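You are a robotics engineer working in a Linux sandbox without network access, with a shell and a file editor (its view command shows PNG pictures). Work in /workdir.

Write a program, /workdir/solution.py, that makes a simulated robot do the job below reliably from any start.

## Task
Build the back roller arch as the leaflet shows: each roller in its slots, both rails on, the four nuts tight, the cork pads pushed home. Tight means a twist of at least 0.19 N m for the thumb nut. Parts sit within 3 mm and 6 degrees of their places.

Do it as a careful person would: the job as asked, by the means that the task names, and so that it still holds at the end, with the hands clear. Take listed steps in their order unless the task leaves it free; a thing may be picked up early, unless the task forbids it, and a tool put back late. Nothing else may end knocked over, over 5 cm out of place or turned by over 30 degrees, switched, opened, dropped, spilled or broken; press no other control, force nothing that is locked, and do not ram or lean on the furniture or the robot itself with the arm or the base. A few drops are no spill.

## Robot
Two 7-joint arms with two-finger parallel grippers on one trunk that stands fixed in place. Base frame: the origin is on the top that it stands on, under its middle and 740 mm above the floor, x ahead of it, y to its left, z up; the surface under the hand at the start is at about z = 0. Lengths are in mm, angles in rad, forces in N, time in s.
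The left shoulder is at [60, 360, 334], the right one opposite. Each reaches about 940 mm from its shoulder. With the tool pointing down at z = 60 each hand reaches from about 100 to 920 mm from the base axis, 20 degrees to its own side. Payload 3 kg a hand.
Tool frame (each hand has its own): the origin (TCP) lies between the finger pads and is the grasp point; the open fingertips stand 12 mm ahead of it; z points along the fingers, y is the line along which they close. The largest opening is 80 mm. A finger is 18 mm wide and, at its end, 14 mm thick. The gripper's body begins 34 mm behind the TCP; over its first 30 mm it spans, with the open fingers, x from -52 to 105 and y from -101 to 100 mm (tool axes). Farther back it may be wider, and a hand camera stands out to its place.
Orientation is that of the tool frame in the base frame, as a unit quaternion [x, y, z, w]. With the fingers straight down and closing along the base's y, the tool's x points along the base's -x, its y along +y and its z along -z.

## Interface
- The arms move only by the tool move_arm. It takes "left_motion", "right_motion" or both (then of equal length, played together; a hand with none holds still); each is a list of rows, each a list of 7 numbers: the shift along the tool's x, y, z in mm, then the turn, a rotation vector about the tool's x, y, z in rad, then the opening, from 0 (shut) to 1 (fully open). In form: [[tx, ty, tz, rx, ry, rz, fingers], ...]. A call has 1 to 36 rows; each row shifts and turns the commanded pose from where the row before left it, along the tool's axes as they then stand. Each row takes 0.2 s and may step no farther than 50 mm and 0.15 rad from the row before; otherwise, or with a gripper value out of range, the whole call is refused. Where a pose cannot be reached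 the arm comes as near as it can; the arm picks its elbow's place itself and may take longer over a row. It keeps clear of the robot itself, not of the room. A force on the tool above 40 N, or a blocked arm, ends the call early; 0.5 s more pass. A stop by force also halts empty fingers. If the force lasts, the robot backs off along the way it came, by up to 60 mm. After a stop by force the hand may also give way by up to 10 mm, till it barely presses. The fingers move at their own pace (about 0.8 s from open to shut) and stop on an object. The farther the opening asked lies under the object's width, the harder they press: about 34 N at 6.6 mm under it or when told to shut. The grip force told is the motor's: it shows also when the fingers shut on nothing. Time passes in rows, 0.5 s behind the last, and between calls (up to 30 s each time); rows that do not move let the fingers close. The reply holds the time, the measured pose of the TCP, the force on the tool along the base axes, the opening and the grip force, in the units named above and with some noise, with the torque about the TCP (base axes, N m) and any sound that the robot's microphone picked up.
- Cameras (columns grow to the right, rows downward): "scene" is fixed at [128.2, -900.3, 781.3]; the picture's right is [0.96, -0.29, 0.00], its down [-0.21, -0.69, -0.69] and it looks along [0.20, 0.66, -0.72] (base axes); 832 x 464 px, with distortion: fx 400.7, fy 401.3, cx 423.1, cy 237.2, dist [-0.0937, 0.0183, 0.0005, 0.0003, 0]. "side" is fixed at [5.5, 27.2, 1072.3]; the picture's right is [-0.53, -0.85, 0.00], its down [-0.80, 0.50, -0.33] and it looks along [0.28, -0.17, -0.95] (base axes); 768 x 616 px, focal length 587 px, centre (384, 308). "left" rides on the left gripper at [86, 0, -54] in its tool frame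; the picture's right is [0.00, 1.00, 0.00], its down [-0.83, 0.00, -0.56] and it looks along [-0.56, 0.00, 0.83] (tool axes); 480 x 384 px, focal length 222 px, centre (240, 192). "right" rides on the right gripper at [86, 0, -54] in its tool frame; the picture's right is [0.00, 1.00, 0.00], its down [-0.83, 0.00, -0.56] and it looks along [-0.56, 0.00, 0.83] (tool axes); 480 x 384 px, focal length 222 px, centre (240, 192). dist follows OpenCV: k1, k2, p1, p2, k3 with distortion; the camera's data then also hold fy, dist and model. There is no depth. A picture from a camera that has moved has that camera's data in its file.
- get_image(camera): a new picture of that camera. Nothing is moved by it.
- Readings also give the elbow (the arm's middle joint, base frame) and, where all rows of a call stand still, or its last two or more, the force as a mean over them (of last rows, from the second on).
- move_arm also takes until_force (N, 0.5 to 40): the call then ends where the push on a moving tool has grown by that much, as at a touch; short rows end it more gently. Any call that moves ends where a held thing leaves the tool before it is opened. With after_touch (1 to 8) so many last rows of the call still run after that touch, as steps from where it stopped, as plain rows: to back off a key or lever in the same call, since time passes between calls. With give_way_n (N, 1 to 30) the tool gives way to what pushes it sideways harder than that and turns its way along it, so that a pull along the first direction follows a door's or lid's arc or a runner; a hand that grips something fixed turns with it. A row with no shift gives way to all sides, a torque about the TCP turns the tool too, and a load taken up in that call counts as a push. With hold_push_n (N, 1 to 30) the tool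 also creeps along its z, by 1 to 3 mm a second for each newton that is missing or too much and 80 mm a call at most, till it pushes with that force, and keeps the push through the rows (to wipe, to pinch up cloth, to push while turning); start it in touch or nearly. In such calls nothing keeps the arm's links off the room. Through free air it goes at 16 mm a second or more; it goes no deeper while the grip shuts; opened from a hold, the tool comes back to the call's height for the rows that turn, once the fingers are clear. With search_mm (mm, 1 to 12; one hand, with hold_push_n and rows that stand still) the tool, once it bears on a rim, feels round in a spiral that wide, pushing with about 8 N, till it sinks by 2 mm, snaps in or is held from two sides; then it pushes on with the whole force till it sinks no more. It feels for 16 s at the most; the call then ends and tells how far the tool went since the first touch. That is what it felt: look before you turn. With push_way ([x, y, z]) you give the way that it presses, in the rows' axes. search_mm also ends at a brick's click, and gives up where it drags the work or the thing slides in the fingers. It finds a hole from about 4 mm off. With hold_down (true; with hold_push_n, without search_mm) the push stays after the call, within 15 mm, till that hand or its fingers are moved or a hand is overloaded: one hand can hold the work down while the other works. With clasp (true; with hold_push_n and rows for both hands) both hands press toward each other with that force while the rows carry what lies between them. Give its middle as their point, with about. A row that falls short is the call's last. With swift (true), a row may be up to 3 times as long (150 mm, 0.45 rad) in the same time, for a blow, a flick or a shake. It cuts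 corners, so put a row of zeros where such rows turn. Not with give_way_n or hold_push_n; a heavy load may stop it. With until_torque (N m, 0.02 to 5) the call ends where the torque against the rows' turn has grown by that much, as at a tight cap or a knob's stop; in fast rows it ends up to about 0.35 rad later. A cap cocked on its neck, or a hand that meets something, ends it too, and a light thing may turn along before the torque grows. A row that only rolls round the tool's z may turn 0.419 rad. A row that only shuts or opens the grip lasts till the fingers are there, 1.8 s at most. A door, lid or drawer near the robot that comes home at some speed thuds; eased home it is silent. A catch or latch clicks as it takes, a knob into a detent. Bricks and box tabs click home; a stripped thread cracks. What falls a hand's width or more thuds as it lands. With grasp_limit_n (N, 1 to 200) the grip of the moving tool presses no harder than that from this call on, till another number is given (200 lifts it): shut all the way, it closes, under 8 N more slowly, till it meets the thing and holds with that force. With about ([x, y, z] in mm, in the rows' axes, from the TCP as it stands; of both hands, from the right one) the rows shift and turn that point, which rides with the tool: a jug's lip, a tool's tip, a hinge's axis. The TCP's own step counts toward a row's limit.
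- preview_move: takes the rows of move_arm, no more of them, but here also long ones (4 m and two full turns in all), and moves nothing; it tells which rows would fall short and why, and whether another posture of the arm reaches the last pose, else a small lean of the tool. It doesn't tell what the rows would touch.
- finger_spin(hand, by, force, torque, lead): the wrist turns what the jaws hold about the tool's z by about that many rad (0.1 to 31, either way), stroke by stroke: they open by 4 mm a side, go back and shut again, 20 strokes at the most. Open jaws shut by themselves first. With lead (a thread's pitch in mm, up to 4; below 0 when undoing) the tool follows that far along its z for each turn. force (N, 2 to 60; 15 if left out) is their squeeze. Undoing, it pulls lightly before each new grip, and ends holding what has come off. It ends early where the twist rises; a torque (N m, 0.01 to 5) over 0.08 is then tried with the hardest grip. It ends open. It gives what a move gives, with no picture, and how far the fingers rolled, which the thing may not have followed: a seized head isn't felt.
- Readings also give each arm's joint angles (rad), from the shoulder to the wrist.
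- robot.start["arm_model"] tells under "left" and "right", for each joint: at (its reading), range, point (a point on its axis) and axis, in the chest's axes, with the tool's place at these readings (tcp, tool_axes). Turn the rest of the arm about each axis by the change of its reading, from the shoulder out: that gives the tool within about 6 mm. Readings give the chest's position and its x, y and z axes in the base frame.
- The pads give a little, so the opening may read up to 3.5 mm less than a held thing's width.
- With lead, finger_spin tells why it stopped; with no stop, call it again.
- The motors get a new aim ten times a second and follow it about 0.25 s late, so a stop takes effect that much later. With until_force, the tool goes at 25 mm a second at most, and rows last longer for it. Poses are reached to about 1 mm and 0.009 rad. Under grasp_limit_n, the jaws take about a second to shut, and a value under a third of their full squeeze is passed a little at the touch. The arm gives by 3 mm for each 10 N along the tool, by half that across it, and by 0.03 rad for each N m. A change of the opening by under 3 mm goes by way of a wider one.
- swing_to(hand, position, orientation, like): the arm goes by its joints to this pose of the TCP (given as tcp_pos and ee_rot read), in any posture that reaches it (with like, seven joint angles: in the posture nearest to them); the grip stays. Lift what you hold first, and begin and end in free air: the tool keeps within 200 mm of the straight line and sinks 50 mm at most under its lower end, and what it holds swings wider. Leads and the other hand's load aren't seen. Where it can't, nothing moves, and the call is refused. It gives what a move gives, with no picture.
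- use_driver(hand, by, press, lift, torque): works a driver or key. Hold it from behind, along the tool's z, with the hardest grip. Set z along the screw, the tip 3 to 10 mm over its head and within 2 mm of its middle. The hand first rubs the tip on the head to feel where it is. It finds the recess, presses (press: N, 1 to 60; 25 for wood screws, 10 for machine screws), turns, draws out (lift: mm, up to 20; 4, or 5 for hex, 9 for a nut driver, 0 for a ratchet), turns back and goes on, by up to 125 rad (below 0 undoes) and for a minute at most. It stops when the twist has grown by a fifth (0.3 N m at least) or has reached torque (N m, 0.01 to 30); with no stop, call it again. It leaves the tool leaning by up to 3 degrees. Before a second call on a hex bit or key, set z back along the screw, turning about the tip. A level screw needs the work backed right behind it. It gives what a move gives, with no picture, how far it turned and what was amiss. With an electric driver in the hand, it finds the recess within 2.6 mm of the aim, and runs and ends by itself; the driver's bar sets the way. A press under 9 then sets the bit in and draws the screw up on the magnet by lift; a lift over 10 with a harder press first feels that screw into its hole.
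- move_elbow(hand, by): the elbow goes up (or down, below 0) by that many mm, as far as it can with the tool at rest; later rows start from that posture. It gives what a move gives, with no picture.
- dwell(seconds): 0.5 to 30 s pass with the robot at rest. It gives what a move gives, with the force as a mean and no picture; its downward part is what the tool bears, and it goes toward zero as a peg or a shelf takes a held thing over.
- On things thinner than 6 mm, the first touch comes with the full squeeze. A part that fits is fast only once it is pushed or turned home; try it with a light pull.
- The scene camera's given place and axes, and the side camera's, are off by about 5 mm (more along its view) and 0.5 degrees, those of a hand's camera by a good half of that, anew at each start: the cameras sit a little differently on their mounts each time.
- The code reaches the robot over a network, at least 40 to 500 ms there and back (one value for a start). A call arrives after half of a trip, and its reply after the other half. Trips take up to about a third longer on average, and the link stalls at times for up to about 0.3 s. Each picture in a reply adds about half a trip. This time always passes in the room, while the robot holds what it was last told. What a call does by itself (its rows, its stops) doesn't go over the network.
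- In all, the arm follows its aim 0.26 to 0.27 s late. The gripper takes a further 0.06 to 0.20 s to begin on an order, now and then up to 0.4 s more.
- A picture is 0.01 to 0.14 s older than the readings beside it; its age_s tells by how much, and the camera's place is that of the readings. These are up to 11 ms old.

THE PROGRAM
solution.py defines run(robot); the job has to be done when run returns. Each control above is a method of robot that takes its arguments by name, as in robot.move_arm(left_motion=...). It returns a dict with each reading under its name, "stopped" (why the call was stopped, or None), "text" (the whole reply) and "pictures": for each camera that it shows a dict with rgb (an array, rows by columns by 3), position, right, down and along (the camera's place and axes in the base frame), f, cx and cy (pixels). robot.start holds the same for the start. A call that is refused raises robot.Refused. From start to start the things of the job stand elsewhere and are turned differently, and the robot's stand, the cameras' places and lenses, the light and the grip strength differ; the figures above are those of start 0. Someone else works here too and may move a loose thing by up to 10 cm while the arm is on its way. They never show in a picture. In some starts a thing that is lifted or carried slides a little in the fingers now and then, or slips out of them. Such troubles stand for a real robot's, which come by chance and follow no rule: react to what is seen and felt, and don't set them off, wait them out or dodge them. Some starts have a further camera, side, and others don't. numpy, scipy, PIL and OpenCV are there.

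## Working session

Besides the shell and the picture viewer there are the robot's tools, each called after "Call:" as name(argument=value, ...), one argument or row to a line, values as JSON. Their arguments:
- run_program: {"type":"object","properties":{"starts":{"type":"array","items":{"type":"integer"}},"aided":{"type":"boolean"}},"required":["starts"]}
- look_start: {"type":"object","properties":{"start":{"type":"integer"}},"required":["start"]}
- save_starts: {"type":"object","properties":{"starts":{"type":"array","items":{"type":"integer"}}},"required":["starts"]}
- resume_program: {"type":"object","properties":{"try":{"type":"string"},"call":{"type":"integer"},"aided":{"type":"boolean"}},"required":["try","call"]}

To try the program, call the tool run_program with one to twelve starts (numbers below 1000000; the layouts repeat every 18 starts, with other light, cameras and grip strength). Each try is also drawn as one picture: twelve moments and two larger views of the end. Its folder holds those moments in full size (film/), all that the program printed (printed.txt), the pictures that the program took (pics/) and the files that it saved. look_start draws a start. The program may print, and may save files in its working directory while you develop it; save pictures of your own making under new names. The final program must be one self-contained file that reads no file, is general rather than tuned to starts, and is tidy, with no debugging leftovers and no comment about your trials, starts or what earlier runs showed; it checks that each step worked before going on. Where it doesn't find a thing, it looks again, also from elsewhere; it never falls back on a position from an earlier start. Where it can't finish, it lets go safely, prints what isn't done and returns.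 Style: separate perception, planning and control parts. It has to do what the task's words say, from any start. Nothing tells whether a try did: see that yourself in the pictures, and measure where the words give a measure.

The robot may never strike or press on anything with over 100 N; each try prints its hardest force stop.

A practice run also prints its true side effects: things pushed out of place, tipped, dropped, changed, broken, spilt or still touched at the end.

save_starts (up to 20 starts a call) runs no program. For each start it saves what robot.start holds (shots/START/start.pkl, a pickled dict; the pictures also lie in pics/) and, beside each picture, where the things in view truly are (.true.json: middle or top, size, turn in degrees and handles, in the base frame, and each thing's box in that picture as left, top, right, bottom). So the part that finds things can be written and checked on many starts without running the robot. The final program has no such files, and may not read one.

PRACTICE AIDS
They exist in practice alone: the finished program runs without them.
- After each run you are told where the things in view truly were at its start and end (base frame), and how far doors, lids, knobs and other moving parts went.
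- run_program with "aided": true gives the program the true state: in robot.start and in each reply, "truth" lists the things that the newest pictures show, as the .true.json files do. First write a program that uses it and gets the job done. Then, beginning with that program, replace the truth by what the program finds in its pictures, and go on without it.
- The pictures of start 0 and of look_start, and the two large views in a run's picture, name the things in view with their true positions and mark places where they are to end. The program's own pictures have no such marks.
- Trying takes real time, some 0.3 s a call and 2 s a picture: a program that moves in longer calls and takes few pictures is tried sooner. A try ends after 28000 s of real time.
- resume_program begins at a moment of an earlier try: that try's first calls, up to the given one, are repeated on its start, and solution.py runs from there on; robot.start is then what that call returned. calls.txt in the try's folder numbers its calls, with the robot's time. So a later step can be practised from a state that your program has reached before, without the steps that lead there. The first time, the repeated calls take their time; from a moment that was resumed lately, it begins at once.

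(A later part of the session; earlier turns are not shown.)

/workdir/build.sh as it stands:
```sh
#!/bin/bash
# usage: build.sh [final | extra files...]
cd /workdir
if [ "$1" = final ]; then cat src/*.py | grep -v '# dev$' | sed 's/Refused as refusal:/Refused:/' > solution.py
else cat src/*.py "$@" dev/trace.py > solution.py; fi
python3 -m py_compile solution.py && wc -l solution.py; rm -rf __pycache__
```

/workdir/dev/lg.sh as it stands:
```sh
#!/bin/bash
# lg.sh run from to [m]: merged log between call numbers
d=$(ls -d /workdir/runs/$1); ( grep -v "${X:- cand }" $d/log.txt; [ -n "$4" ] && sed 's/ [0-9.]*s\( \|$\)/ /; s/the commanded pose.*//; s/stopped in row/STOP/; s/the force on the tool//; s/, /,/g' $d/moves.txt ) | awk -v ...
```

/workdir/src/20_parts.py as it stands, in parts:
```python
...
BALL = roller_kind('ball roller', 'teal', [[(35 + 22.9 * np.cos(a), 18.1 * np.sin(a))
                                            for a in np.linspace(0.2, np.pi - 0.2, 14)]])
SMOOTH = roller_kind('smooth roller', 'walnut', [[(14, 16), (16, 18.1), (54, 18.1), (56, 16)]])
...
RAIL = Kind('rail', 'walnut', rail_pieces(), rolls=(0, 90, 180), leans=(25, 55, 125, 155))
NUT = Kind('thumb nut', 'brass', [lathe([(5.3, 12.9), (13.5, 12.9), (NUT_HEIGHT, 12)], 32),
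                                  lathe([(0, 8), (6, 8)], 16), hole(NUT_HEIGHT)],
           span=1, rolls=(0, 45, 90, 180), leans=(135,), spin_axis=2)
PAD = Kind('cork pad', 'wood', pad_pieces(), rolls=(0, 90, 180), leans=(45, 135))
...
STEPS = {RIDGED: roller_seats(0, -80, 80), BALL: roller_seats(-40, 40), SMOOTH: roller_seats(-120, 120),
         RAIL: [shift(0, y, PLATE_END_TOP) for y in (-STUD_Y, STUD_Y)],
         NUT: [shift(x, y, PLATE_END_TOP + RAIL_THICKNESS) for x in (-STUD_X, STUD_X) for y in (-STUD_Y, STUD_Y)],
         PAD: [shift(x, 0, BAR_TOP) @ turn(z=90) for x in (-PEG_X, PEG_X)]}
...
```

```bash
cd /workdir && cat > tmp/short.py <<'EOF'

MOST_SETBACKS = 1
for _k in (BALL, SMOOTH, RAIL, NUT, PAD): STEPS[_k] = []
EOF
./build.sh tmp/short.py
```

```text
2812 solution.py
```

Call:
run_program(
  starts=[205],
  aided=true,
)

```text
start 205: the program ran to its end; ended at 224 s after 124 calls; force stops 0; side effects: none; picture: runs/040_start205/film.png
truly, at the start (base frame, mm): arch frame middle [350.0, -174.0, 37.0], turned -89.0 degrees; smooth roller middle [290.0, 108.0, 24.0], turned -87.0 degrees; ridged roller middle [287.0, 164.0, 24.0], turned -87.0 degrees; ball roller middle [260.0, -411.0, 24.0], turned -83.0 degrees; ridged roller middle [267.0, -466.0, 24.0], turned -83.0 degrees; ball roller middle [294.0, 52.0, 24.0], turned -87.0 degrees; ridged roller middle [305.0, -688.0, 18.0], turned -180.0 degrees; smooth roller middle [501.0, -637.0, 18.0], turned 121.0 degrees; curved rail middle [213.0, -173.0, 26.0], turned -90.0 degrees; cork pad middle [329.0, 249.0, 14.0], turned -133.0 degrees; curved rail middle [465.0, -180.0, 26.0], turned -90.0 degrees; cork pad middle [574.0, 196.0, 14.0], turned -178.0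 degrees; thumb nut middle [163.0, -239.0, 8.0], turned 150.0 degrees; thumb nut middle [617.0, -443.0, 8.0], turned -113.0 degrees; thumb nut middle [405.0, -409.0, 8.0], turned -39.0 degrees; thumb nut middle [563.0, -502.0, 8.0], turned -48.0 degrees
truly, at the end (base frame, mm): arch frame middle [350.0, -174.0, 37.0], turned -89.0 degrees; smooth roller middle [290.0, 108.0, 24.0], turned -87.0 degrees; ridged roller middle [348.0, -94.0, 54.0], turned 91.0 degrees; ball roller middle [260.0, -411.0, 24.0], turned -83.0 degrees; ridged roller middle [351.0, -254.0, 54.0], turned 91.0 degrees; ball roller middle [294.0, 51.0, 24.0], turned -87.0 degrees; ridged roller middle [349.0, -174.0, 68.0], turned -89.0 degrees; smooth roller middle [501.0, -637.0, 18.0], turned 121.0 degrees; curved rail middle [213.0, -173.0, 26.0], turned -90.0 degrees; cork pad middle [329.0, 249.0, 14.0], turned -133.0 degrees; curved rail middle [465.0, -180.0, 26.0], turned -90.0 degrees; cork pad middle [574.0, 196.0, 14.0], turned -178.0 degrees; thumb nut middle [163.0, -239.0, 8.0], turned 150.0 degrees; thumb nut middle [617.0, -443.0, 8.0], turned -113.0 degrees; thumb nut middle [405.0, -409.0, 8.0], turned -39.0 degrees; thumb nut middle [563.0, -502.0, 8.0], turned -48.0 degrees
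The arch is built.
```

```bash
cd /workdir && ./build.sh >/dev/null; cd dev; X=zzz W=150 ./lg.sh 040_start205 0 400 | grep -E "pad|ridged|rack|SETB" | head -70
```

```text
#50 cand long rack<269.9 -493.6 0.0|-83.2> score 0.67 sup 0.49 s 0.08
#50 cand long rack<266.0 -462.1 0.0|-83.2> score 0.56 sup 0.20 s 0.15
#50 cand long rack<286.9 151.7 0.0|-86.2> score 0.50 sup 0.24 s 0.12
#50 cand long rack<291.2 83.7 0.0|-86.5> score 0.45 sup 0.31 s 0.11
#50 cand long rack<293.1 55.2 0.0|-86.4> score 0.41 sup 0.22 s 0.12
#50 found long rack<269.9 -493.6 0.0|-83.2> 0.49 0.08 
#50 cand short rack<291.2 83.0 0.0|-86.6> score 0.50 sup 0.32 s 0.12
#50 cand short rack<288.4 131.7 0.0|-86.5> score 0.42 sup 0.27 s 0.12
#50 cand short rack<350.9 171.0 -0.0|0.3> score 0.28 sup 0.15 s 0.26
#50 cand short rack<356.2 110.8 -0.0|6.1> score 0.28 sup 0.19 s 0.19
#50 cand short rack<224.1 104.1 0.0|0.5> score 0.27 sup 0.21 s 0.18
#50 cand pad<328.3 249.1 0.0|-43.4> score 0.75 sup 0.81 s 0.20
#50 cand pad<303.9 -695.4 0.0|-90.1> score 0.69 sup 0.47 s 0.31
#50 cand pad<574.3 196.2 -0.0|-88.9> score 0.69 sup 0.76 s 0.31
#50 cand pad<233.6 166.1 -0.0|-6.2> score 0.56 sup 0.15 s 0.57
#50 cand pad<335.3 153.8 -0.0|-36.6> score 0.54 sup 0.28 s 0.40
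#50 cand pad<352.8 54.5 0.0|89.7> score 0.50 sup 0.38 s 0.59
#50 found pad<328.3 249.1 0.0|-43.4> 0.81 0.20 ERR [-0.7 0.1 0.1]
#50 found pad<574.3 196.2 -0.0|-88.9> 0.76 0.31 ERR [0.3 0.2 0.1] yaw -0.9 tilt 0
#50 cand ridged<304.9 -687.9 18.0|-89.7> score 0.74 sup 0.82 s 0.14
#50 cand ridged<266.5 -466.2 24.0|6.9> score 0.64 sup 0.72 s 0.16
#50 cand ridged<286.4 163.7 24.0|3.3> score 0.57 sup 0.69 s 0.14
#50 cand ridged<356.2 80.0 18.0|85.8> score 0.48 sup 0.26 s 0.21
#50 cand ridged<346.8 129.0 24.0|-86.5> score 0.45 sup 0.31 s 0.20
#50 cand ridged<225.1 85.5 18.0|-80.4> score 0.43 sup 0.32 s 0.18
#50 cand ridged<228.5 123.1 18.0|-86.5> score 0.42 sup 0.35 s 0.18
#50 found ridged<304.9 -687.9 18.0|-89.7> 0.82 0.14 ERR [-0.1 0.1 0. ]
#50 found ridged<266.5 -466.2 24.0|6.9> 0.72 0.16 ERR [-0.5 -0.2 0. ]
#50 found ridged<286.4 163.7 24.0|3.3> 0.69 0.14 ERR [-0.6 -0.3 -0. ]
#50 cand short rack<290.0 104.6 0.0|-86.6> score 0.56 sup 0.37 s 0.11
#50 cand short rack<288.6 130.6 0.0|-86.5> score 0.51 sup 0.27 s 0.13
#50 cand short rack<423.2 91.4 0.0|-86.5> score 0.29 sup 0.12 s 0.19
#50 cand short rack<421.7 115.8 0.0|-86.6> score 0.28 sup 0.23 s 0.17
#50 cand short rack<159.4 74.9 0.0|-86.7> score 0.28 sup 0.16 s 0.24
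#50 found short rack<290.0 104.6 0.0|-86.6> 0.37 0.11 
#50 PLAN ridged<304.9 -687.9 18.0|-89.7> right <304.9 -687.9 18.0|-89.7> -> [0. 0.] <349.5 -173.8 69.5|1.3> 0.48
#56 fit ridged<305.1 -687.8 18.0|-89.6> [0.17 0.11] sh 0.81 sup 0.77 s 0.12 ERR [0.1 0.2 0. ]
#66 fit ridged<349.6 -174.0 169.2|1.4 0.1 -0.1> [0.41 0.21] sh 0.92 sup 0.90 s 0.41 ERR [ 0.6 0. -0.8] yaw 0.4 tilt 2
#69 fit ridged<349.3 -173.3 112.0|1.3 0.1 -0.1> [0.08 0.02] sh 0.91 sup 0.87 s 0.41 ERR [ 0.3 -0.3 -0. ] yaw 0.3 tilt 2
#75 fit ridged<349.2 -173.5 68.0|1.2 0.1 -0.1> [0.71 0.17] sh 0.80 sup 0.76 s 0.35 ERR [ 0.2 0.5 -0. ]
#75 PLAN ridged<286.4 163.7 24.0|3.3> right <286.4 163.7 24.0|-176.7> -> [-80. 0.] <348.1 -93.5 55.8|1.3 0.0 -8.0> 2.36
#80 fit ridged<286.9 163.7 24.0|3.5> [0.43 0.13] sh 0.82 sup 0.79 s 0.13 ERR [-0.1 -0.3 0. ] yaw 0.5 tilt 0
#90 fit ridged<347.9 -93.4 156.0|-178.7 0.2 7.9> [0.60 0.14] sh 0.90 sup 0.90 s 0.41 ERR [-0.1 -0.4 0. ] yaw 0.3 tilt 7
#93 fit ridged<347.7 -93.4 98.1|-178.7 0.0 8.1> [0.21 0.06] sh 0.92 sup 0.89 s 0.41 ERR [ 0.7 -0.4 0.1] yaw 0.3 tilt 7
#99 fit ridged<348.2 -94.4 53.9|1.2 0.1 0.1> [0.76 0.17] sh 0.82 sup 0.78 s 0.36 ERR [ 0.2 -0.4 -0.1]
#99 PLAN ridged<266.5 -466.2 24.0|6.9> right <266.8 -468.6 29.5|-173.1 -0.0 -24.0> -> [80. 0.] <351.5 -253.8 61.8|1.3> 9.82
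#104 fit ridged<266.7 -466.0 24.0|6.7> [0.28 0.12] sh 0.82 sup 0.84 s 0.14 ERR [-0.3 0. 0. ]
#114 fit ridged<351.5 -254.0 155.6|-179.0 0.0 -24.1> [0.43 0.06] sh 0.90 sup 0.85 s 0.30 ERR [ 0.5 -0. -0.4] yaw -0.0 tilt 24
#117 fit ridged<351.6 -253.6 97.7|-179.0 -0.0 -24.1> [0.05 0.05] sh 0.90 sup 0.86 s 0.30 ERR [ 0.6 -0.6 -0.3] yaw 0.0 tilt 24
#123 fit ridged<351.3 -254.2 53.8|1.1 0.1 -0.2> [0.61 0.25] sh 0.80 sup 0.75 s 0.37 ERR [ 0.3 -0.2 -0.2] yaw 0.1 tilt 30
```

```bash
cd /workdir; ls; wc -l src/*; cat src/40_perception.py
```

```text
build.sh
dev
pics
runs
shots
solution.py
src
start0
tmp
    25 src/00_head.py
   186 src/10_geometry.py
   169 src/20_parts.py
   121 src/30_robot.py
   683 src/40_perception.py
   219 src/50_planning.py
   595 src/55_grips.py
   239 src/60_control.py
   349 src/70_skills.py
   165 src/80_job.py
  2751 total

# ======================================================================================
# Perception: pictures
# ======================================================================================

# Each material is a streak in the plane of log(red / green) and log(blue / green), counted from the table's colour.
COLOURS = {'table': ((-0.04, 0.03), (0.07, -0.05)), 'paper': ((0.18, -0.12), (0.26, -0.22)),
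           'walnut': ((0.32, -0.16), (0.58, -0.39)), 'wood': ((0.33, -0.35), (0.55, -0.75)),
           'brass': ((0.18, -0.33), (0.42, -1.2)), 'teal': ((-0.18, -0.08), (-1.0, -0.08))}


def chroma(image):
    logs = np.log(cv2.GaussianBlur(image, (0, 0), 0.7) + 10)
    return np.dstack([logs[..., 0] - logs[..., 1], logs[..., 2] - logs[..., 1]])


class Camera:
    """What is known of one hand camera: how it sits on the hand and which tint it gives the table."""

    def __init__(self):
        self.mount, self.tints = CAMERA_MOUNT, []

    def learn_tint(self, image):
        tints = chroma(image)[::4, ::4].reshape(-1, 2)
        bluish = tints[(tints[:, 1] - tints[:, 0] > 0.12) & (tints[:, 0] > -0.45)]
        if len(bluish) > len(tints) / 10:
            self.tints.append(np.median(bluish, axis=0))

    @property
    def tint(self):
        return np.median(self.tints or [(-0.2, 0.13)], axis=0).astype(np.float32)


class View:
    """One picture of a hand camera, with the pose it was taken from and the robot's own parts in it."""

    def __init__(self, camera, picture, position, gap, robot_balls):
        axes = np.column_stack([picture['right'], picture['down'], picture['along']])
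        self.tool = pose(position, Rotation.from_matrix(axes @ CAMERA_MOUNT[:3, :3].T).as_matrix())
        self.camera, self.image, self.robot_balls = camera, picture['rgb'].astype(np.float32), robot_balls
        self.focal, self.centre = picture['f'], np.array([picture['cx'], picture['cy']]) - 0.5
        self.hand = Body(hand_shape(round(gap), with_camera=False), self.tool)
        camera.learn_tint(self.image)

    @property
    def pose(self):
        return self.tool @ self.camera.mount

    @property
    def eye(self):
        return self.pose[:3, 3]

    def project(self, points):
        local = apply(inverse(self.pose), points)
        return local[:, :2] / np.maximum(local[:, 2:], 0.1) * self.focal + self.centre

    def from_plane(self, origin, cell):
        """The homography from the cells (column along y, row along x) of a level grid to pixels."""
        lens = np.array([[self.focal, 0, self.centre[0]], [0, self.focal, self.centre[1]], [0, 0, 1]])
        return lens @ inverse(self.pose)[:3] @ np.column_stack([(0, cell, 0, 0), (cell, 0, 0, 0), (*origin, 1)])

    @cached_property
    def colours(self):
        """For each material, how likely each pixel shows it."""
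        tints, weights = chroma(self.image) - self.camera.tint, {}
        for name, ends in COLOURS.items():
            start, end = np.float32(ends)
            along = np.clip((tints - start) @ (end - start) / dot(end - start, end - start), 0, 1)
            off = tints - start - along[..., None] * (end - start)
            weights[name] = 1 / (1 + (off[..., 0] ** 2 + off[..., 1] ** 2) / 0.04 ** 2) ** 3
        total = sum(weights.values()) + 3e-4
        shares = {name: weight / total for name, weight in weights.items()}
        glare = np.clip((self.image[..., 0] - 205) / 30, 0, 1) * (1 - shares['table'] - shares['wood'])
        return {**shares, 'brass': np.maximum(shares['brass'], glare), 'wood': shares['wood'] + 0.8 * shares['brass'],
                'any part': sum(shares[name] for name in ('walnut', 'wood', 'brass', 'teal'))}

    def paint(self, cover, pieces):
        """Paints convex pieces into a map that tells for each pixel up to which height things are hidden."""
        cover, to_camera = cover.copy(), inverse(self.pose)
        fresh = np.full_like(cover, -FAR)
        for piece in sorted(pieces, key=lambda corners: corners[:, 2].max()):
            local = apply(to_camera, piece)
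            ahead, behind = local[local[:, 2] > 5], local[local[:, 2] <= 5][:, None]
            cut = behind + (ahead - behind) * ((5 - behind[..., 2:]) / (ahead - behind)[..., 2:])
            local = np.vstack([ahead, cut.reshape(-1, 3)])
            if len(local):
                outline = np.round(local[:, :2] / local[:, 2:] * self.focal + self.centre).astype(np.int32)
                cv2.fillConvexPoly(fresh, cv2.convexHull(outline), float(piece[:, 2].max()))
        return np.maximum(cover, cv2.dilate(fresh, np.ones((3, 3))))

    @cached_property
    def robot_cover(self):
        return self.paint(np.full(self.image.shape[:2], -FAR, np.float32),
                          [ball[:3] + ball[3] * GLOBE for ball in self.robot_balls])

    def cover(self, bodies):
        return self.paint(self.robot_cover, [apply(body.pose, piece) for body in [self.hand, *bodies]
                                             for piece in body.kind.pieces])

    def sees(self, points, bodies):
        """Which points are in the picture and hidden neither by the robot nor by the bodies."""
        pixels = np.round(self.project(points)).astype(int)
        seen = np.all((pixels > 2) & (pixels < np.array(self.image.shape[1::-1]) - 3), axis=1)
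        seen[seen] = points[seen, 2] > self.robot_cover[pixels[seen, 1], pixels[seen, 0]]
        seen[seen] = ~self.hand.hides(points[seen], self.eye, grown=0.8)
        for body in bodies:
            seen[seen] = ~body.hides(points[seen], self.eye)
        return seen

    def edge_offsets(self, pixels, normals, reach):
        """How far along each normal the likeliest edge lies, in pixels, and how strong it is."""
        step = 0.25 if reach < 5 else 0.5
        offsets = np.arange(-reach - 2, reach + 2.01, step)
        profiles = 0
        for aside in (-0.8, 0, 0.8):
            at = (pixels + aside * normals[:, ::-1] * (1, -1))[:, None] + offsets[:, None] * normals[:, None]
            profiles += cv2.remap(self.image, np.float32(at), None, cv2.INTER_LINEAR, borderMode=cv2.BORDER_REPLICATE)
        slopes = length(ndimage.gaussian_filter1d(profiles / 3, 0.6 / step, axis=1, order=1)) / step
        before, here, after, offsets = slopes[:, :-2], slopes[:, 1:-1], slopes[:, 2:], offsets[1:-1]
        peaks = (here >= before) & (here > after) & (np.abs(offsets) <= reach)
        best = np.arange(len(pixels)), np.argmax(peaks * np.sqrt(here) * np.exp(-(offsets / reach) ** 2), axis=1)
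        fine = 0.5 * (before - after)[best] / np.minimum((before + after - 2 * here)[best], -1e-6)
        return offsets[best[1]] + step * np.clip(fine, -1, 1), (peaks * here)[best]


# ======================================================================================
# Perception: measuring a thing by its edges
# ======================================================================================

# How far a thing may be from its guess: mm along x, y, z, then degrees about them.
ON_TABLE = (30, 30, 0.02, 0.01, 0.01, 20)
LEVEL = (30, 30, 5, 0.05, 0.05, 20)
ANYHOW = (10, 10, 10, 20, 20, 20)
ON_SEAT = (1.5, 1.5, 6, 3, 3, 1.5)
IN_HAND = (6, 0.4, 4, 0.5, 8, 0.4)
NUT_IN_HAND = (0.2, 0.4, 4, 0.5, 8, 0.4)
RAIL_IN_HAND = (0.4, 0.5, 4, 1, 8, 0.3)
RAIL_WATCHED = (6, 0.5, 4, 3, 8, 0.3)
Match = namedtuple('Match', 'points gradients offsets weights')
Fit = namedtuple('Fit', 'body share support colour spread')


def outline(body, view, others):
    """Indices of the body's edge points that show as edges in the view."""
    points, _, normals_a, normals_b = body.kind.edges
    rays = apply(inverse(body.pose), view.eye) - points
    front_a, front_b = dot(rays, normals_a) > 0, dot(rays, normals_b) > 0
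    some = np.flatnonzero((front_a != front_b) | (front_a & front_b & (dot(normals_a, normals_b) < 0.6)))
    return some[view.sees(apply(body.pose, points[some]), [body, *others])]


def match_edges(body, view, some, reach):
    """For some edge points of a body: how many pixels off they are, and how that changes as they move."""
    camera = view.pose
    points = apply(body.pose, body.kind.edges.points[some])
    local = apply(inverse(camera), points)
    tangents = body.kind.edges.tangents[some] @ (camera[:3, :3].T @ body.pose[:3, :3]).T
    flat = local[:, :2] / local[:, 2:]
    along = (tangents[:, :2] - flat * tangents[:, 2:]) * view.focal / local[:, 2:]
    normals = unit(along[:, ::-1] * (1, -1))
    offsets, strengths = view.edge_offsets(view.project(points), normals, reach)
    gradients = np.c_[normals, -dot(normals, flat)] * view.focal / local[:, 2:] @ camera[:3, :3].T
    scale = np.minimum(1, 1.5 / length(gradients))
    return Match(points, gradients * scale[:, None], offsets * scale, np.clip((strengths - 3) / 9, 0, 1))


def twist_rows(match, about):
    """How the offsets answer to a small shift and turn along the axes of a pose."""
    moments = np.cross(match.points - about[:3, 3], match.gradients) * np.pi / 180
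    return np.hstack([match.gradients @ about[:3, :3], moments @ about[:3, :3]])


def twisted(twist):
    return shift(*twist[:3]) @ turn(*twist[3:])


def robust_step(rows, offsets, weights, reach, so_far, leeway):
    """The change of the unknowns that best explains the offsets, outliers aside."""
    step, stiffness = np.zeros(len(so_far)), 1 / np.square(leeway)
    for tolerance in np.linspace(reach / 1.5, max(0.3, reach / 5), 5):
        trusted = rows.T * (weights / (1 + ((offsets - rows @ step) / tolerance) ** 2) ** 2)
        step = np.linalg.solve(trusted @ rows + np.diag(stiffness), trusted @ offsets - stiffness * so_far)
    return step


def colour_share(body, colour, views, others):
    """How much of the body's visible surface has a colour; None if hardly any of it is in view."""
    points, normals = body.kind.skin
    some = thinned(points, body.kind.radius / 8)
    points, normals = apply(body.pose, points[some]), normals[some] @ body.pose[:3, :3].T
    shares = []
    for view in views:
        facing = points[(angle(normals, view.eye - points) < 60) & (normals[:, 2] > 0.3)]
        columns, rows = np.round(view.project(facing[view.sees(facing, [body, *others])])).astype(int).T
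        shares.extend(view.colours[colour][rows, columns])
    return np.mean(shares) if len(shares) >= 5 else None


def fit(kind, guess, views, others, leeway=ON_TABLE, about=None, reach=5.0):
    """Moves a thing from a guess until its edges lie on those in the pictures.

    The leeway counts in the axes of the pose given as about, or else in the base's, about the thing's middle.
    The share tells how many of its edges were found; the support is the same for the direction of movement where
    that is least; the spread is how far its farthest point could be off, in mm.
    """
    body, so_far = Body(kind, guess), np.zeros(6)
    about = pose(body.middle) if about is None else about
    for count, span in enumerate(np.geomspace(reach, 1.5, 4).tolist() + [1.5]):
        if count in (0, 2):
            shown = [(view, some) for view in views for some in [outline(body, view, others)] if len(some) > 4]
        if not shown:
            return Fit(Body(kind, guess), 0.0, 0.0, None, np.inf)
        match = Match(*map(np.concatenate, zip(*[match_edges(body, view, some, span) for view, some in shown])))
        rows = twist_rows(match, about)
        step = robust_step(rows, match.offsets, match.weights, span, so_far, leeway)
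        so_far += step
        body.pose = about @ twisted(so_far) @ inverse(about) @ guess
    found = np.minimum(1, 3 * match.weights) * np.exp(-((match.offsets - rows @ step) / 0.7) ** 2)
    per_mm = np.repeat([1, 180 / np.pi / kind.radius], 3)
    rows, free = rows * per_mm, np.array(leeway) > 1
    sure, expected = (rows.T * found) @ rows, rows.T @ rows
    support = (sure.diagonal()[free] + 0.3) / (expected.diagonal()[free] + 0.3)
    sure += np.diag(np.square(per_mm / leeway))
    if kind.spin_axis is not None:
        spin = np.r_[0, 0, 0, body.pose[:3, kind.spin_axis] @ about[:3, :3]]
        sure += 100 * np.outer(spin, spin)
    colour = colour_share(body, kind.colour, views, others)
    return Fit(body, found.mean(), support.min(), colour, np.linalg.eigvalsh(sure)[0] ** -0.5)


def calibrate(frame, views, others):
    """Corrects the cameras' mounts, and the frame's pose, until all views agree on the frame."""
    cameras = list(dict.fromkeys(view.camera for view in views))
    leeway = np.r_[ON_TABLE, np.tile((3, 3, 6, 0.4, 0.4, 0.4), len(cameras))]
    so_far = np.zeros(len(leeway))
    for count, reach in enumerate((11, 9, 7, 5, 4, 3, 2, 1.5, 1.5)):
        if count in (0, 5):
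            shown = [(view, some) for view in views for some in [outline(frame, view, others)] if len(some) > 4]
        matches, blocks = [match_edges(frame, view, some, reach) for view, some in shown], []
        for (view, _), match in zip(shown, matches):
            blocks.append([twist_rows(match, frame.pose)]
                          + [-twist_rows(match, view.pose) * (camera is view.camera) for camera in cameras])
        match = Match(*map(np.concatenate, zip(*matches)))
        step = robust_step(np.block(blocks), match.offsets, match.weights, reach, so_far, leeway)
        so_far += step
        frame.pose = frame.pose @ twisted(step[:6])
        for camera, twist in zip(cameras, step[6:].reshape(-1, 6)):
            camera.mount = camera.mount @ twisted(twist)


# ======================================================================================
# Perception: searching the table
# ======================================================================================

WHOLE_TABLE = ((-60, -1050), (780, 690))
CELL, LAYER = 3.0, 6.0
CERTAIN, SURE, LIKELY = 0.5, 0.35, 0.22


def area_around(point, reach):
    return np.clip([point[:2] - reach, point[:2] + reach], *WHOLE_TABLE)


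class Sweep:
    """Level maps of an area at any height, each pieced together from what several views show there.

    Where a view shows one of the others it tells nothing, unless that is among those beneath and lower than the map.
    """

    def __init__(self, views, area, others, cell=CELL, beneath=()):
        self.origin, self.cell, self.layers = np.array(area[0], float), cell, {}
        self.size = np.maximum((np.array(area[1]) - self.origin) / cell, 1).astype(int)
        self.xs, self.ys = (np.float32(start + cell * np.arange(count)) for start, count in zip(self.origin, self.size))
        self.views = [(view, view.cover([body for body in others if body not in beneath])) for view in views]
        self.stacked = bool(beneath)
        if self.stacked:
            self.views = [(view, np.where(cover < 0, view.cover(beneath), np.float32(1e4)))
< truncated lines 299-424 >
...ELL, 2 * CELL),
                  [other for other in others if other.kind.colour != kind.colour])
    slopes = np.arange(0, min(70, 0.75 * kind.radius) if kind is not NUT else 1, step) / kind.radius
    for roll in kind.rolls + kind.leans:
        guesses = []
        for tilt in both_ways(*np.degrees(np.arcsin(slopes))):
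            rest = Rest(kind.lying(turn(y=tilt) @ turn(x=roll)), 360 if roll % 180 else kind.rest.span)
            guesses += sweep.guesses(kind, rest, count, range(0, 90, step))
        yield roll, sorted([(score, guess) for score, guess in guesses if is_borne(Body(kind, guess), others, step)],
                           key=lambda pair: -pair[0])


def fit_stray(kind, views, others, spot):
    """The best fit of a part that lies near a spot in any way, or None."""
    def merit(found):
        possible = (found.colour and found.body.cloud[:, 2].min() > -4 and is_borne(found.body, others, RACK_RISE + 1.5)
                    and not any(overlap(found.body, other) for other in others))
        return found.support * found.colour if possible else 0

    def best_fits(guesses, reach):
        fits = [fit(kind, guess, views, others, ANYHOW, reach=reach) for guess in guesses]
        return sorted(filter(merit, fits), key=merit, reverse=True)

    starts = []
    for roll, guesses in stray_guesses(kind, views, others, area_around(spot, 40 + kind.radius / 2), 12, 1):
        yaws = range(0, 360, 45 if kind is NUT else 180) if roll % 180 and kind is not RAIL else (0,)
        for _, guess in guesses[:max(2, 8 // len(yaws))]:
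            middle = Body(kind, guess).middle
            starts += [shift(*middle) @ turn(z=yaw) @ shift(*-middle) @ guess for yaw in yaws]
    about = shift(*kind.middle)
    rolls = (0,) if kind in ROLLERS else both_ways(0, 25, *((80, 100, 170) if kind is PAD else ()))
    nudges = [about @ turn(x=roll) @ inverse(about) for roll in rolls]
    nudges += [shift(x) for x in both_ways(RIDGE_PITCH) if kind is not NUT]
    rough = [kind.levelled(found.body.pose) for found in best_fits(starts, 9)[:4]]
    fits = best_fits([place @ nudge for place in rough for nudge in nudges], 6)
    for found in fits[:4]: note('   cand', found.body, 'sup', found.support, 'col', found.colour, 'spr', found.spread)  # dev
    if not fits:
        return None
    place = fits[0].body.pose = kind.levelled(fits[0].body.pose)
    on_table = fit(kind, kind.settled(place), views, others)
    apart = length(apply(kind.settled(place), kind.corners) - apply(place, kind.corners)).max()
    return on_table if apart < 3 or merit(on_table) > 0.85 * merit(fits[0]) else fits[0]


# ======================================================================================
# Perception: the whole scene
# ======================================================================================

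def broad(cells, width):
    """Those of the marked cells that lie in patches at least so many cells wide."""
    return ndimage.binary_opening(cells, np.ones((width, width)))


class Room:
    """The table top and whatever stands on it that has no model: a map of heights, carved by the views.

    Beyond the table's far edge there is taken to be a wall, from which a sill may jut out.
    """
    CELL, TALL, SILL = 6.0, 700.0, 28.0

    def __init__(self, views, bodies):
        sweep = Sweep(views, WHOLE_TABLE, bodies, self.CELL)
        x, y = np.meshgrid(sweep.xs, sweep.ys, indexing='ij')
        self.grid, ground = np.dstack([x, y]), sweep.layer('table', 0)
        taken = np.zeros(ground.shape, bool)
        for body in bodies:
            taken[self.cells(body.cloud)] = True
        taken = ndimage.binary_dilation(taken, iterations=2)
        labels = ndimage.label(broad(ground > 0.5, 5))[0]
        sizes = np.bincount(labels[labels > 0], minlength=1)
        table = sizes[labels] > sizes.max() / 5
        nearest, farthest = x.min(0, where=table, initial=1e4), x.max(0, where=table, initial=0)
        self.beyond = x > np.percentile(farthest[farthest > farthest.max() - 70], 20)
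        self.on_table = ((x > np.percentile(nearest, 20) + 20) & ~self.beyond
                         & (y > np.median(y.min(1, where=table, initial=0)) + 20))
        strange = ((ground < 0.08) | ((ground < 0.25) & (x > 500))) & self.on_table & ~taken
        bulky = broad(ndimage.binary_closing(broad(strange, 3), iterations=3) | strange, 5)
        self.heights = np.maximum(self.carve(sweep, bulky, table), 15 * broad(strange, 2))
        self.heights[self.beyond] = self.TALL
        self.bare = ndimage.binary_erosion(((ground > 0.4) | taken) & self.on_table, iterations=2)

    def cells(self, points):
        cells = np.round((points[..., :2] - self.grid[0, 0]) / self.CELL).astype(int)
        return tuple(np.moveaxis(np.clip(cells, 0, np.array(self.grid.shape[:2]) - 1), -1, 0))

    def carve(self, sweep, standing, table):
        """Each cell's column rises until a view sees the table or a known thing through it."""
        heights = np.zeros(standing.shape)
        for z in (20, 40, 60, 80, 100, 130, 170):
            heights[standing] = z
            for (view, _), (shown, cover, depth) in zip(sweep.views, sweep.warps('table', z)):
                below = view.eye[:2] + (self.grid - view.eye[:2]) * view.eye[2] / max(view.eye[2] - z, 1)
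                through = (depth > 30) & (cover < min(z, 90)) & ((cover > 0) | (shown > 0.9) & table[self.cells(below)])
                standing = standing & ~broad(through, 3)
        heights[standing] = np.clip(lid(self.grid[standing, 0]), 200, self.TALL)
        return ndimage.grey_closing(heights, 7) * (heights > 0)

    def explain(self, body):
        """Takes a body that was found later off the map."""
        taken = np.zeros(self.heights.shape, bool)
        taken[self.cells(body.cloud)] = True
        self.heights[ndimage.binary_dilation(taken, iterations=3) & (self.heights < 70)] = 0
        vars(self).pop('cloud', None)

    def is_on_table(self, points):
        return self.on_table[self.cells(points)].all()

    def is_free(self, points):
        return not self.heights[self.cells(points)].any()

    def is_bare(self, points):
        return self.bare[self.cells(points)].all()

    @cached_property
    def cloud(self):
        """Points on the tops and sides of the map's things. Those that are tall may overhang a little."""
        low = (self.heights > 0) & (self.heights < self.TALL)
        points = [np.c_[self.grid[low], self.heights[low]]]
        for z in (*range(6, 130, 8), *range(130, int(self.TALL), 20)):
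            solid = (self.heights > z) | ndimage.maximum_filter(low & (self.heights > z), 5 if z > 40 else 1)
            faces = solid & ~ndimage.minimum_filter(solid, 3)
            jutting = self.grid[faces & self.beyond & (z > 90)] - (self.SILL, 0)
            points += [np.c_[wall, np.full(len(wall), z)] for wall in (self.grid[faces], jutting)]
        return np.vstack(points)


def lid(x):
    """How high anything is taken to stand at most, so far ahead of the robot."""
    return np.interp(x, (440, 660, 680), (100, 400, 900))


def unseen_room():
    """The lid as a cloud of points, to keep above until the table has been seen."""
    grid = np.mgrid[-100:900:20, -1100:900:20].reshape(2, -1).T
    return np.c_[grid, lid(grid[:, 0])]


class Scene:
    """What is known of the table and of the things on it."""
    COUNTS = {LEAFLET: 1, RAIL: 2, BALL: 2, SMOOTH: 2, RACKS[0]: 1, RACKS[1]: 1, PAD: 2, RIDGED: 3, NUT: 4}

    def __init__(self):
        self.cameras = {side: Camera() for side in SIDES}
        self.bodies, self.lost, self.false_traces, self.frame, self.room = [], [], [], None, None

    def others(self, *bodies):
        return [body for body in self.bodies if body not in bodies]

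    def loose(self, kind):
        return [body for body in self.bodies if body.kind is kind and body.seat is None]

    def lies_on_frame(self, body):
        return np.all(np.abs(apply(inverse(self.frame.pose), body.middle)[:2]) < FRAME.corners.max(0)[:2])

    def free_seats(self, kind):
        return [seat for seat in STEPS[kind] if not any(body.seat is seat for body in self.bodies)]

    def next_kind(self):
        """The kind of part that the leaflet has next; None once all are built in."""
        return next((kind for kind in STEPS if self.free_seats(kind)), None)

    def missing(self, kind):
        return self.COUNTS[kind] - sum(body.kind is kind for body in self.bodies)

    def clouds(self, *without):
        return [self.room.cloud if self.room else unseen_room()] + [body.cloud for body in self.others(*without)]

    def move_frame(self, place):
        self.frame.pose = place
        for body in self.bodies:
            if body.seat is not None:
                body.pose = place @ body.seat

    def spot_frame(self, views):
        """Finds the frame roughly, by its colour alone; True if it is there."""
        for score, guess in Sweep(views, WHOLE_TABLE, []).guesses(FRAME, FRAME.rest, 1):
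            if score > 0.4:
                self.frame = Body(FRAME, guess)
                self.bodies = [self.frame]
                return True
        return False

    def add(self, body):
        self.bodies.append(body)
        self.room.explain(body)

    def add_upright(self, kind, views, area=WHOLE_TABLE):
        """Adds the missing things of a kind that stand on the table the right way up."""
        for body in search(kind, views, self.bodies, self.missing(kind), area):
            if self.missing(kind) and self.room.is_on_table(body.middle):
                note('found', body, body.merit[0], body.merit[1].spread, versus(body, views))  # dev
                self.add(body)

    def traces(self, kind, views, area):
        """A few points at which a missing part may lie, the likeliest first."""
        ranked, spots = [], []
        for score, guess in sum(dict(stray_guesses(kind, views, self.bodies, area, 24, 6)).values(), []):
            spot = Body(kind, guess).middle
            if self.room.is_on_table(spot):
                ranked.append((score - 0.25 * sum(length(spot - old) < 50 for old in self.false_traces), spot))
        for score, spot in sorted(ranked, key=lambda pair: -pair[0]):
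            if score > 0.1 and all(length((spot - other)[:2]) > 40 + kind.radius / 2 for other in spots):
                if len(spots) < 2: note('  trace', kind.name, spot, score)  # dev
                spots.append(spot)
        return spots[:2]

    def add_stray(self, kind, views, spot):
        """Adds a part that lies near a spot in any way; False if there is none. Clutter may look like one."""
        found = fit_stray(kind, views, self.bodies, spot)
        if found: note('stray', found.body, 'tilt', angle(found.body.pose[:3, 2], UP), 'q%.2f' % quality(found), 's%.1f' % found.spread, versus(found.body, views))  # dev
        if found and found.spread < 2 and quality(found) > (SURE if self.room.is_bare(found.body.middle) else CERTAIN):
            self.add(found.body)
            return True
        self.false_traces.append(spot)
        return False

    def map_all(self, views):
        """Finds the table, the things on it, and what is left over then.

        It searches twice, since the things found first explain what hides the others.
        """
        self.room = Room(views, self.bodies)
        for kind in filter(self.missing, 2 * list(self.COUNTS)):
            self.add_upright(kind, views)
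        self.room = Room(views, self.bodies)

    def lose(self, body):
        """Notes that a body has to be searched for around its last place."""
        if body in self.bodies:
            note('lost', body)  # dev
            self.lost.append(body)
            self.bodies = [self.frame, *self.others(self.frame, body)]
            self.move_frame(self.frame.pose)

    def notice_gaps(self, view, *without):
        """Loses the things in whose place the view shows the bare table."""
        for body in self.others(self.frame, *without):
            if body.seat is None and body.kind is not LEAFLET and length(body.middle - view.eye) < 400:
                if (colour_share(body, 'table', [view], self.others(body)) or 0) > 0.6:
                    self.lose(body)

    def check(self, bodies, views):
        """Measures again those of these lying things that the views show, and loses any that aren't there."""
        for body in bodies:
            near = nearest_views(views, body.middle)
            if body.seat is None and near and (not self.remeasure(body, near) or any(
                    other.kind is body.kind and overlap(body, other) for other in self.others(body))):
                self.lose(body)

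    def remeasure(self, body, views, leeway=ON_TABLE, about=None, nudges=()):
        """Corrects a body's pose; False if the views don't show it there. Nudges are twists to further guesses."""
        found = fit(body.kind, body.pose, views, self.others(body), leeway, about, reach=7)
        if nudges and agreement(found) < 0.72:
            guesses = [about @ twisted(nudge) @ inverse(about) @ body.pose for nudge in nudges]
            nudged = max((fit(body.kind, guess, views, self.others(body), leeway, about, reach=7) for guess in guesses),
                         key=agreement)
            note('  nudged', agreement(found), agreement(nudged))  # dev
            if agreement(nudged) > agreement(found) + 0.08 and nudged.share > 0.5 and quality(nudged) > SURE:
                found = nudged
        note('  fit', found.body, 'moved', difference(body.pose, found.body.pose), 'sh', found.share, 'sup', found.support, 'col', found.colour, 'spr', found.spread, versus(found.body, views))  # dev
        as_expected = np.all(np.less(difference(body.pose, found.body.pose), (2.5, 2.5)))
        if quality(found) < (LIKELY if as_expected else SURE):
            return False
        body.pose = found.body.pose
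        self.move_frame(self.frame.pose)
        return True

    def find_frame_again(self, views):
        """Finds the frame near its last place, with all that is built into it; True if it is there."""
        old, standing = self.frame.pose, [body for body in self.others(self.frame) if body.seat is None]
        built_in = [apply(body.seat, piece)
                    for body in self.others(self.frame, *standing) for piece in body.kind.pieces]
        whole = Kind('arch', 'any part', FRAME.pieces + built_in)
        sweep = Sweep(views, area_around(old[:3, 3], 380), [])
        guesses = [guess @ turn(z=yaw + 180 * (difference(old, guess)[1] > 90))
                   for _, guess in sweep.guesses(whole, whole.rest, 3) for yaw in (0, -4, 4)]
        found = max((fit(whole, guess, views, standing, reach=9) for guess in [old, *guesses]), key=quality)
        note('  frame again', found.body, found.support, found.colour)  # dev
        if quality(found) > SURE:
            self.move_frame(found.body.pose)
        return self.remeasure(self.frame, views)
```

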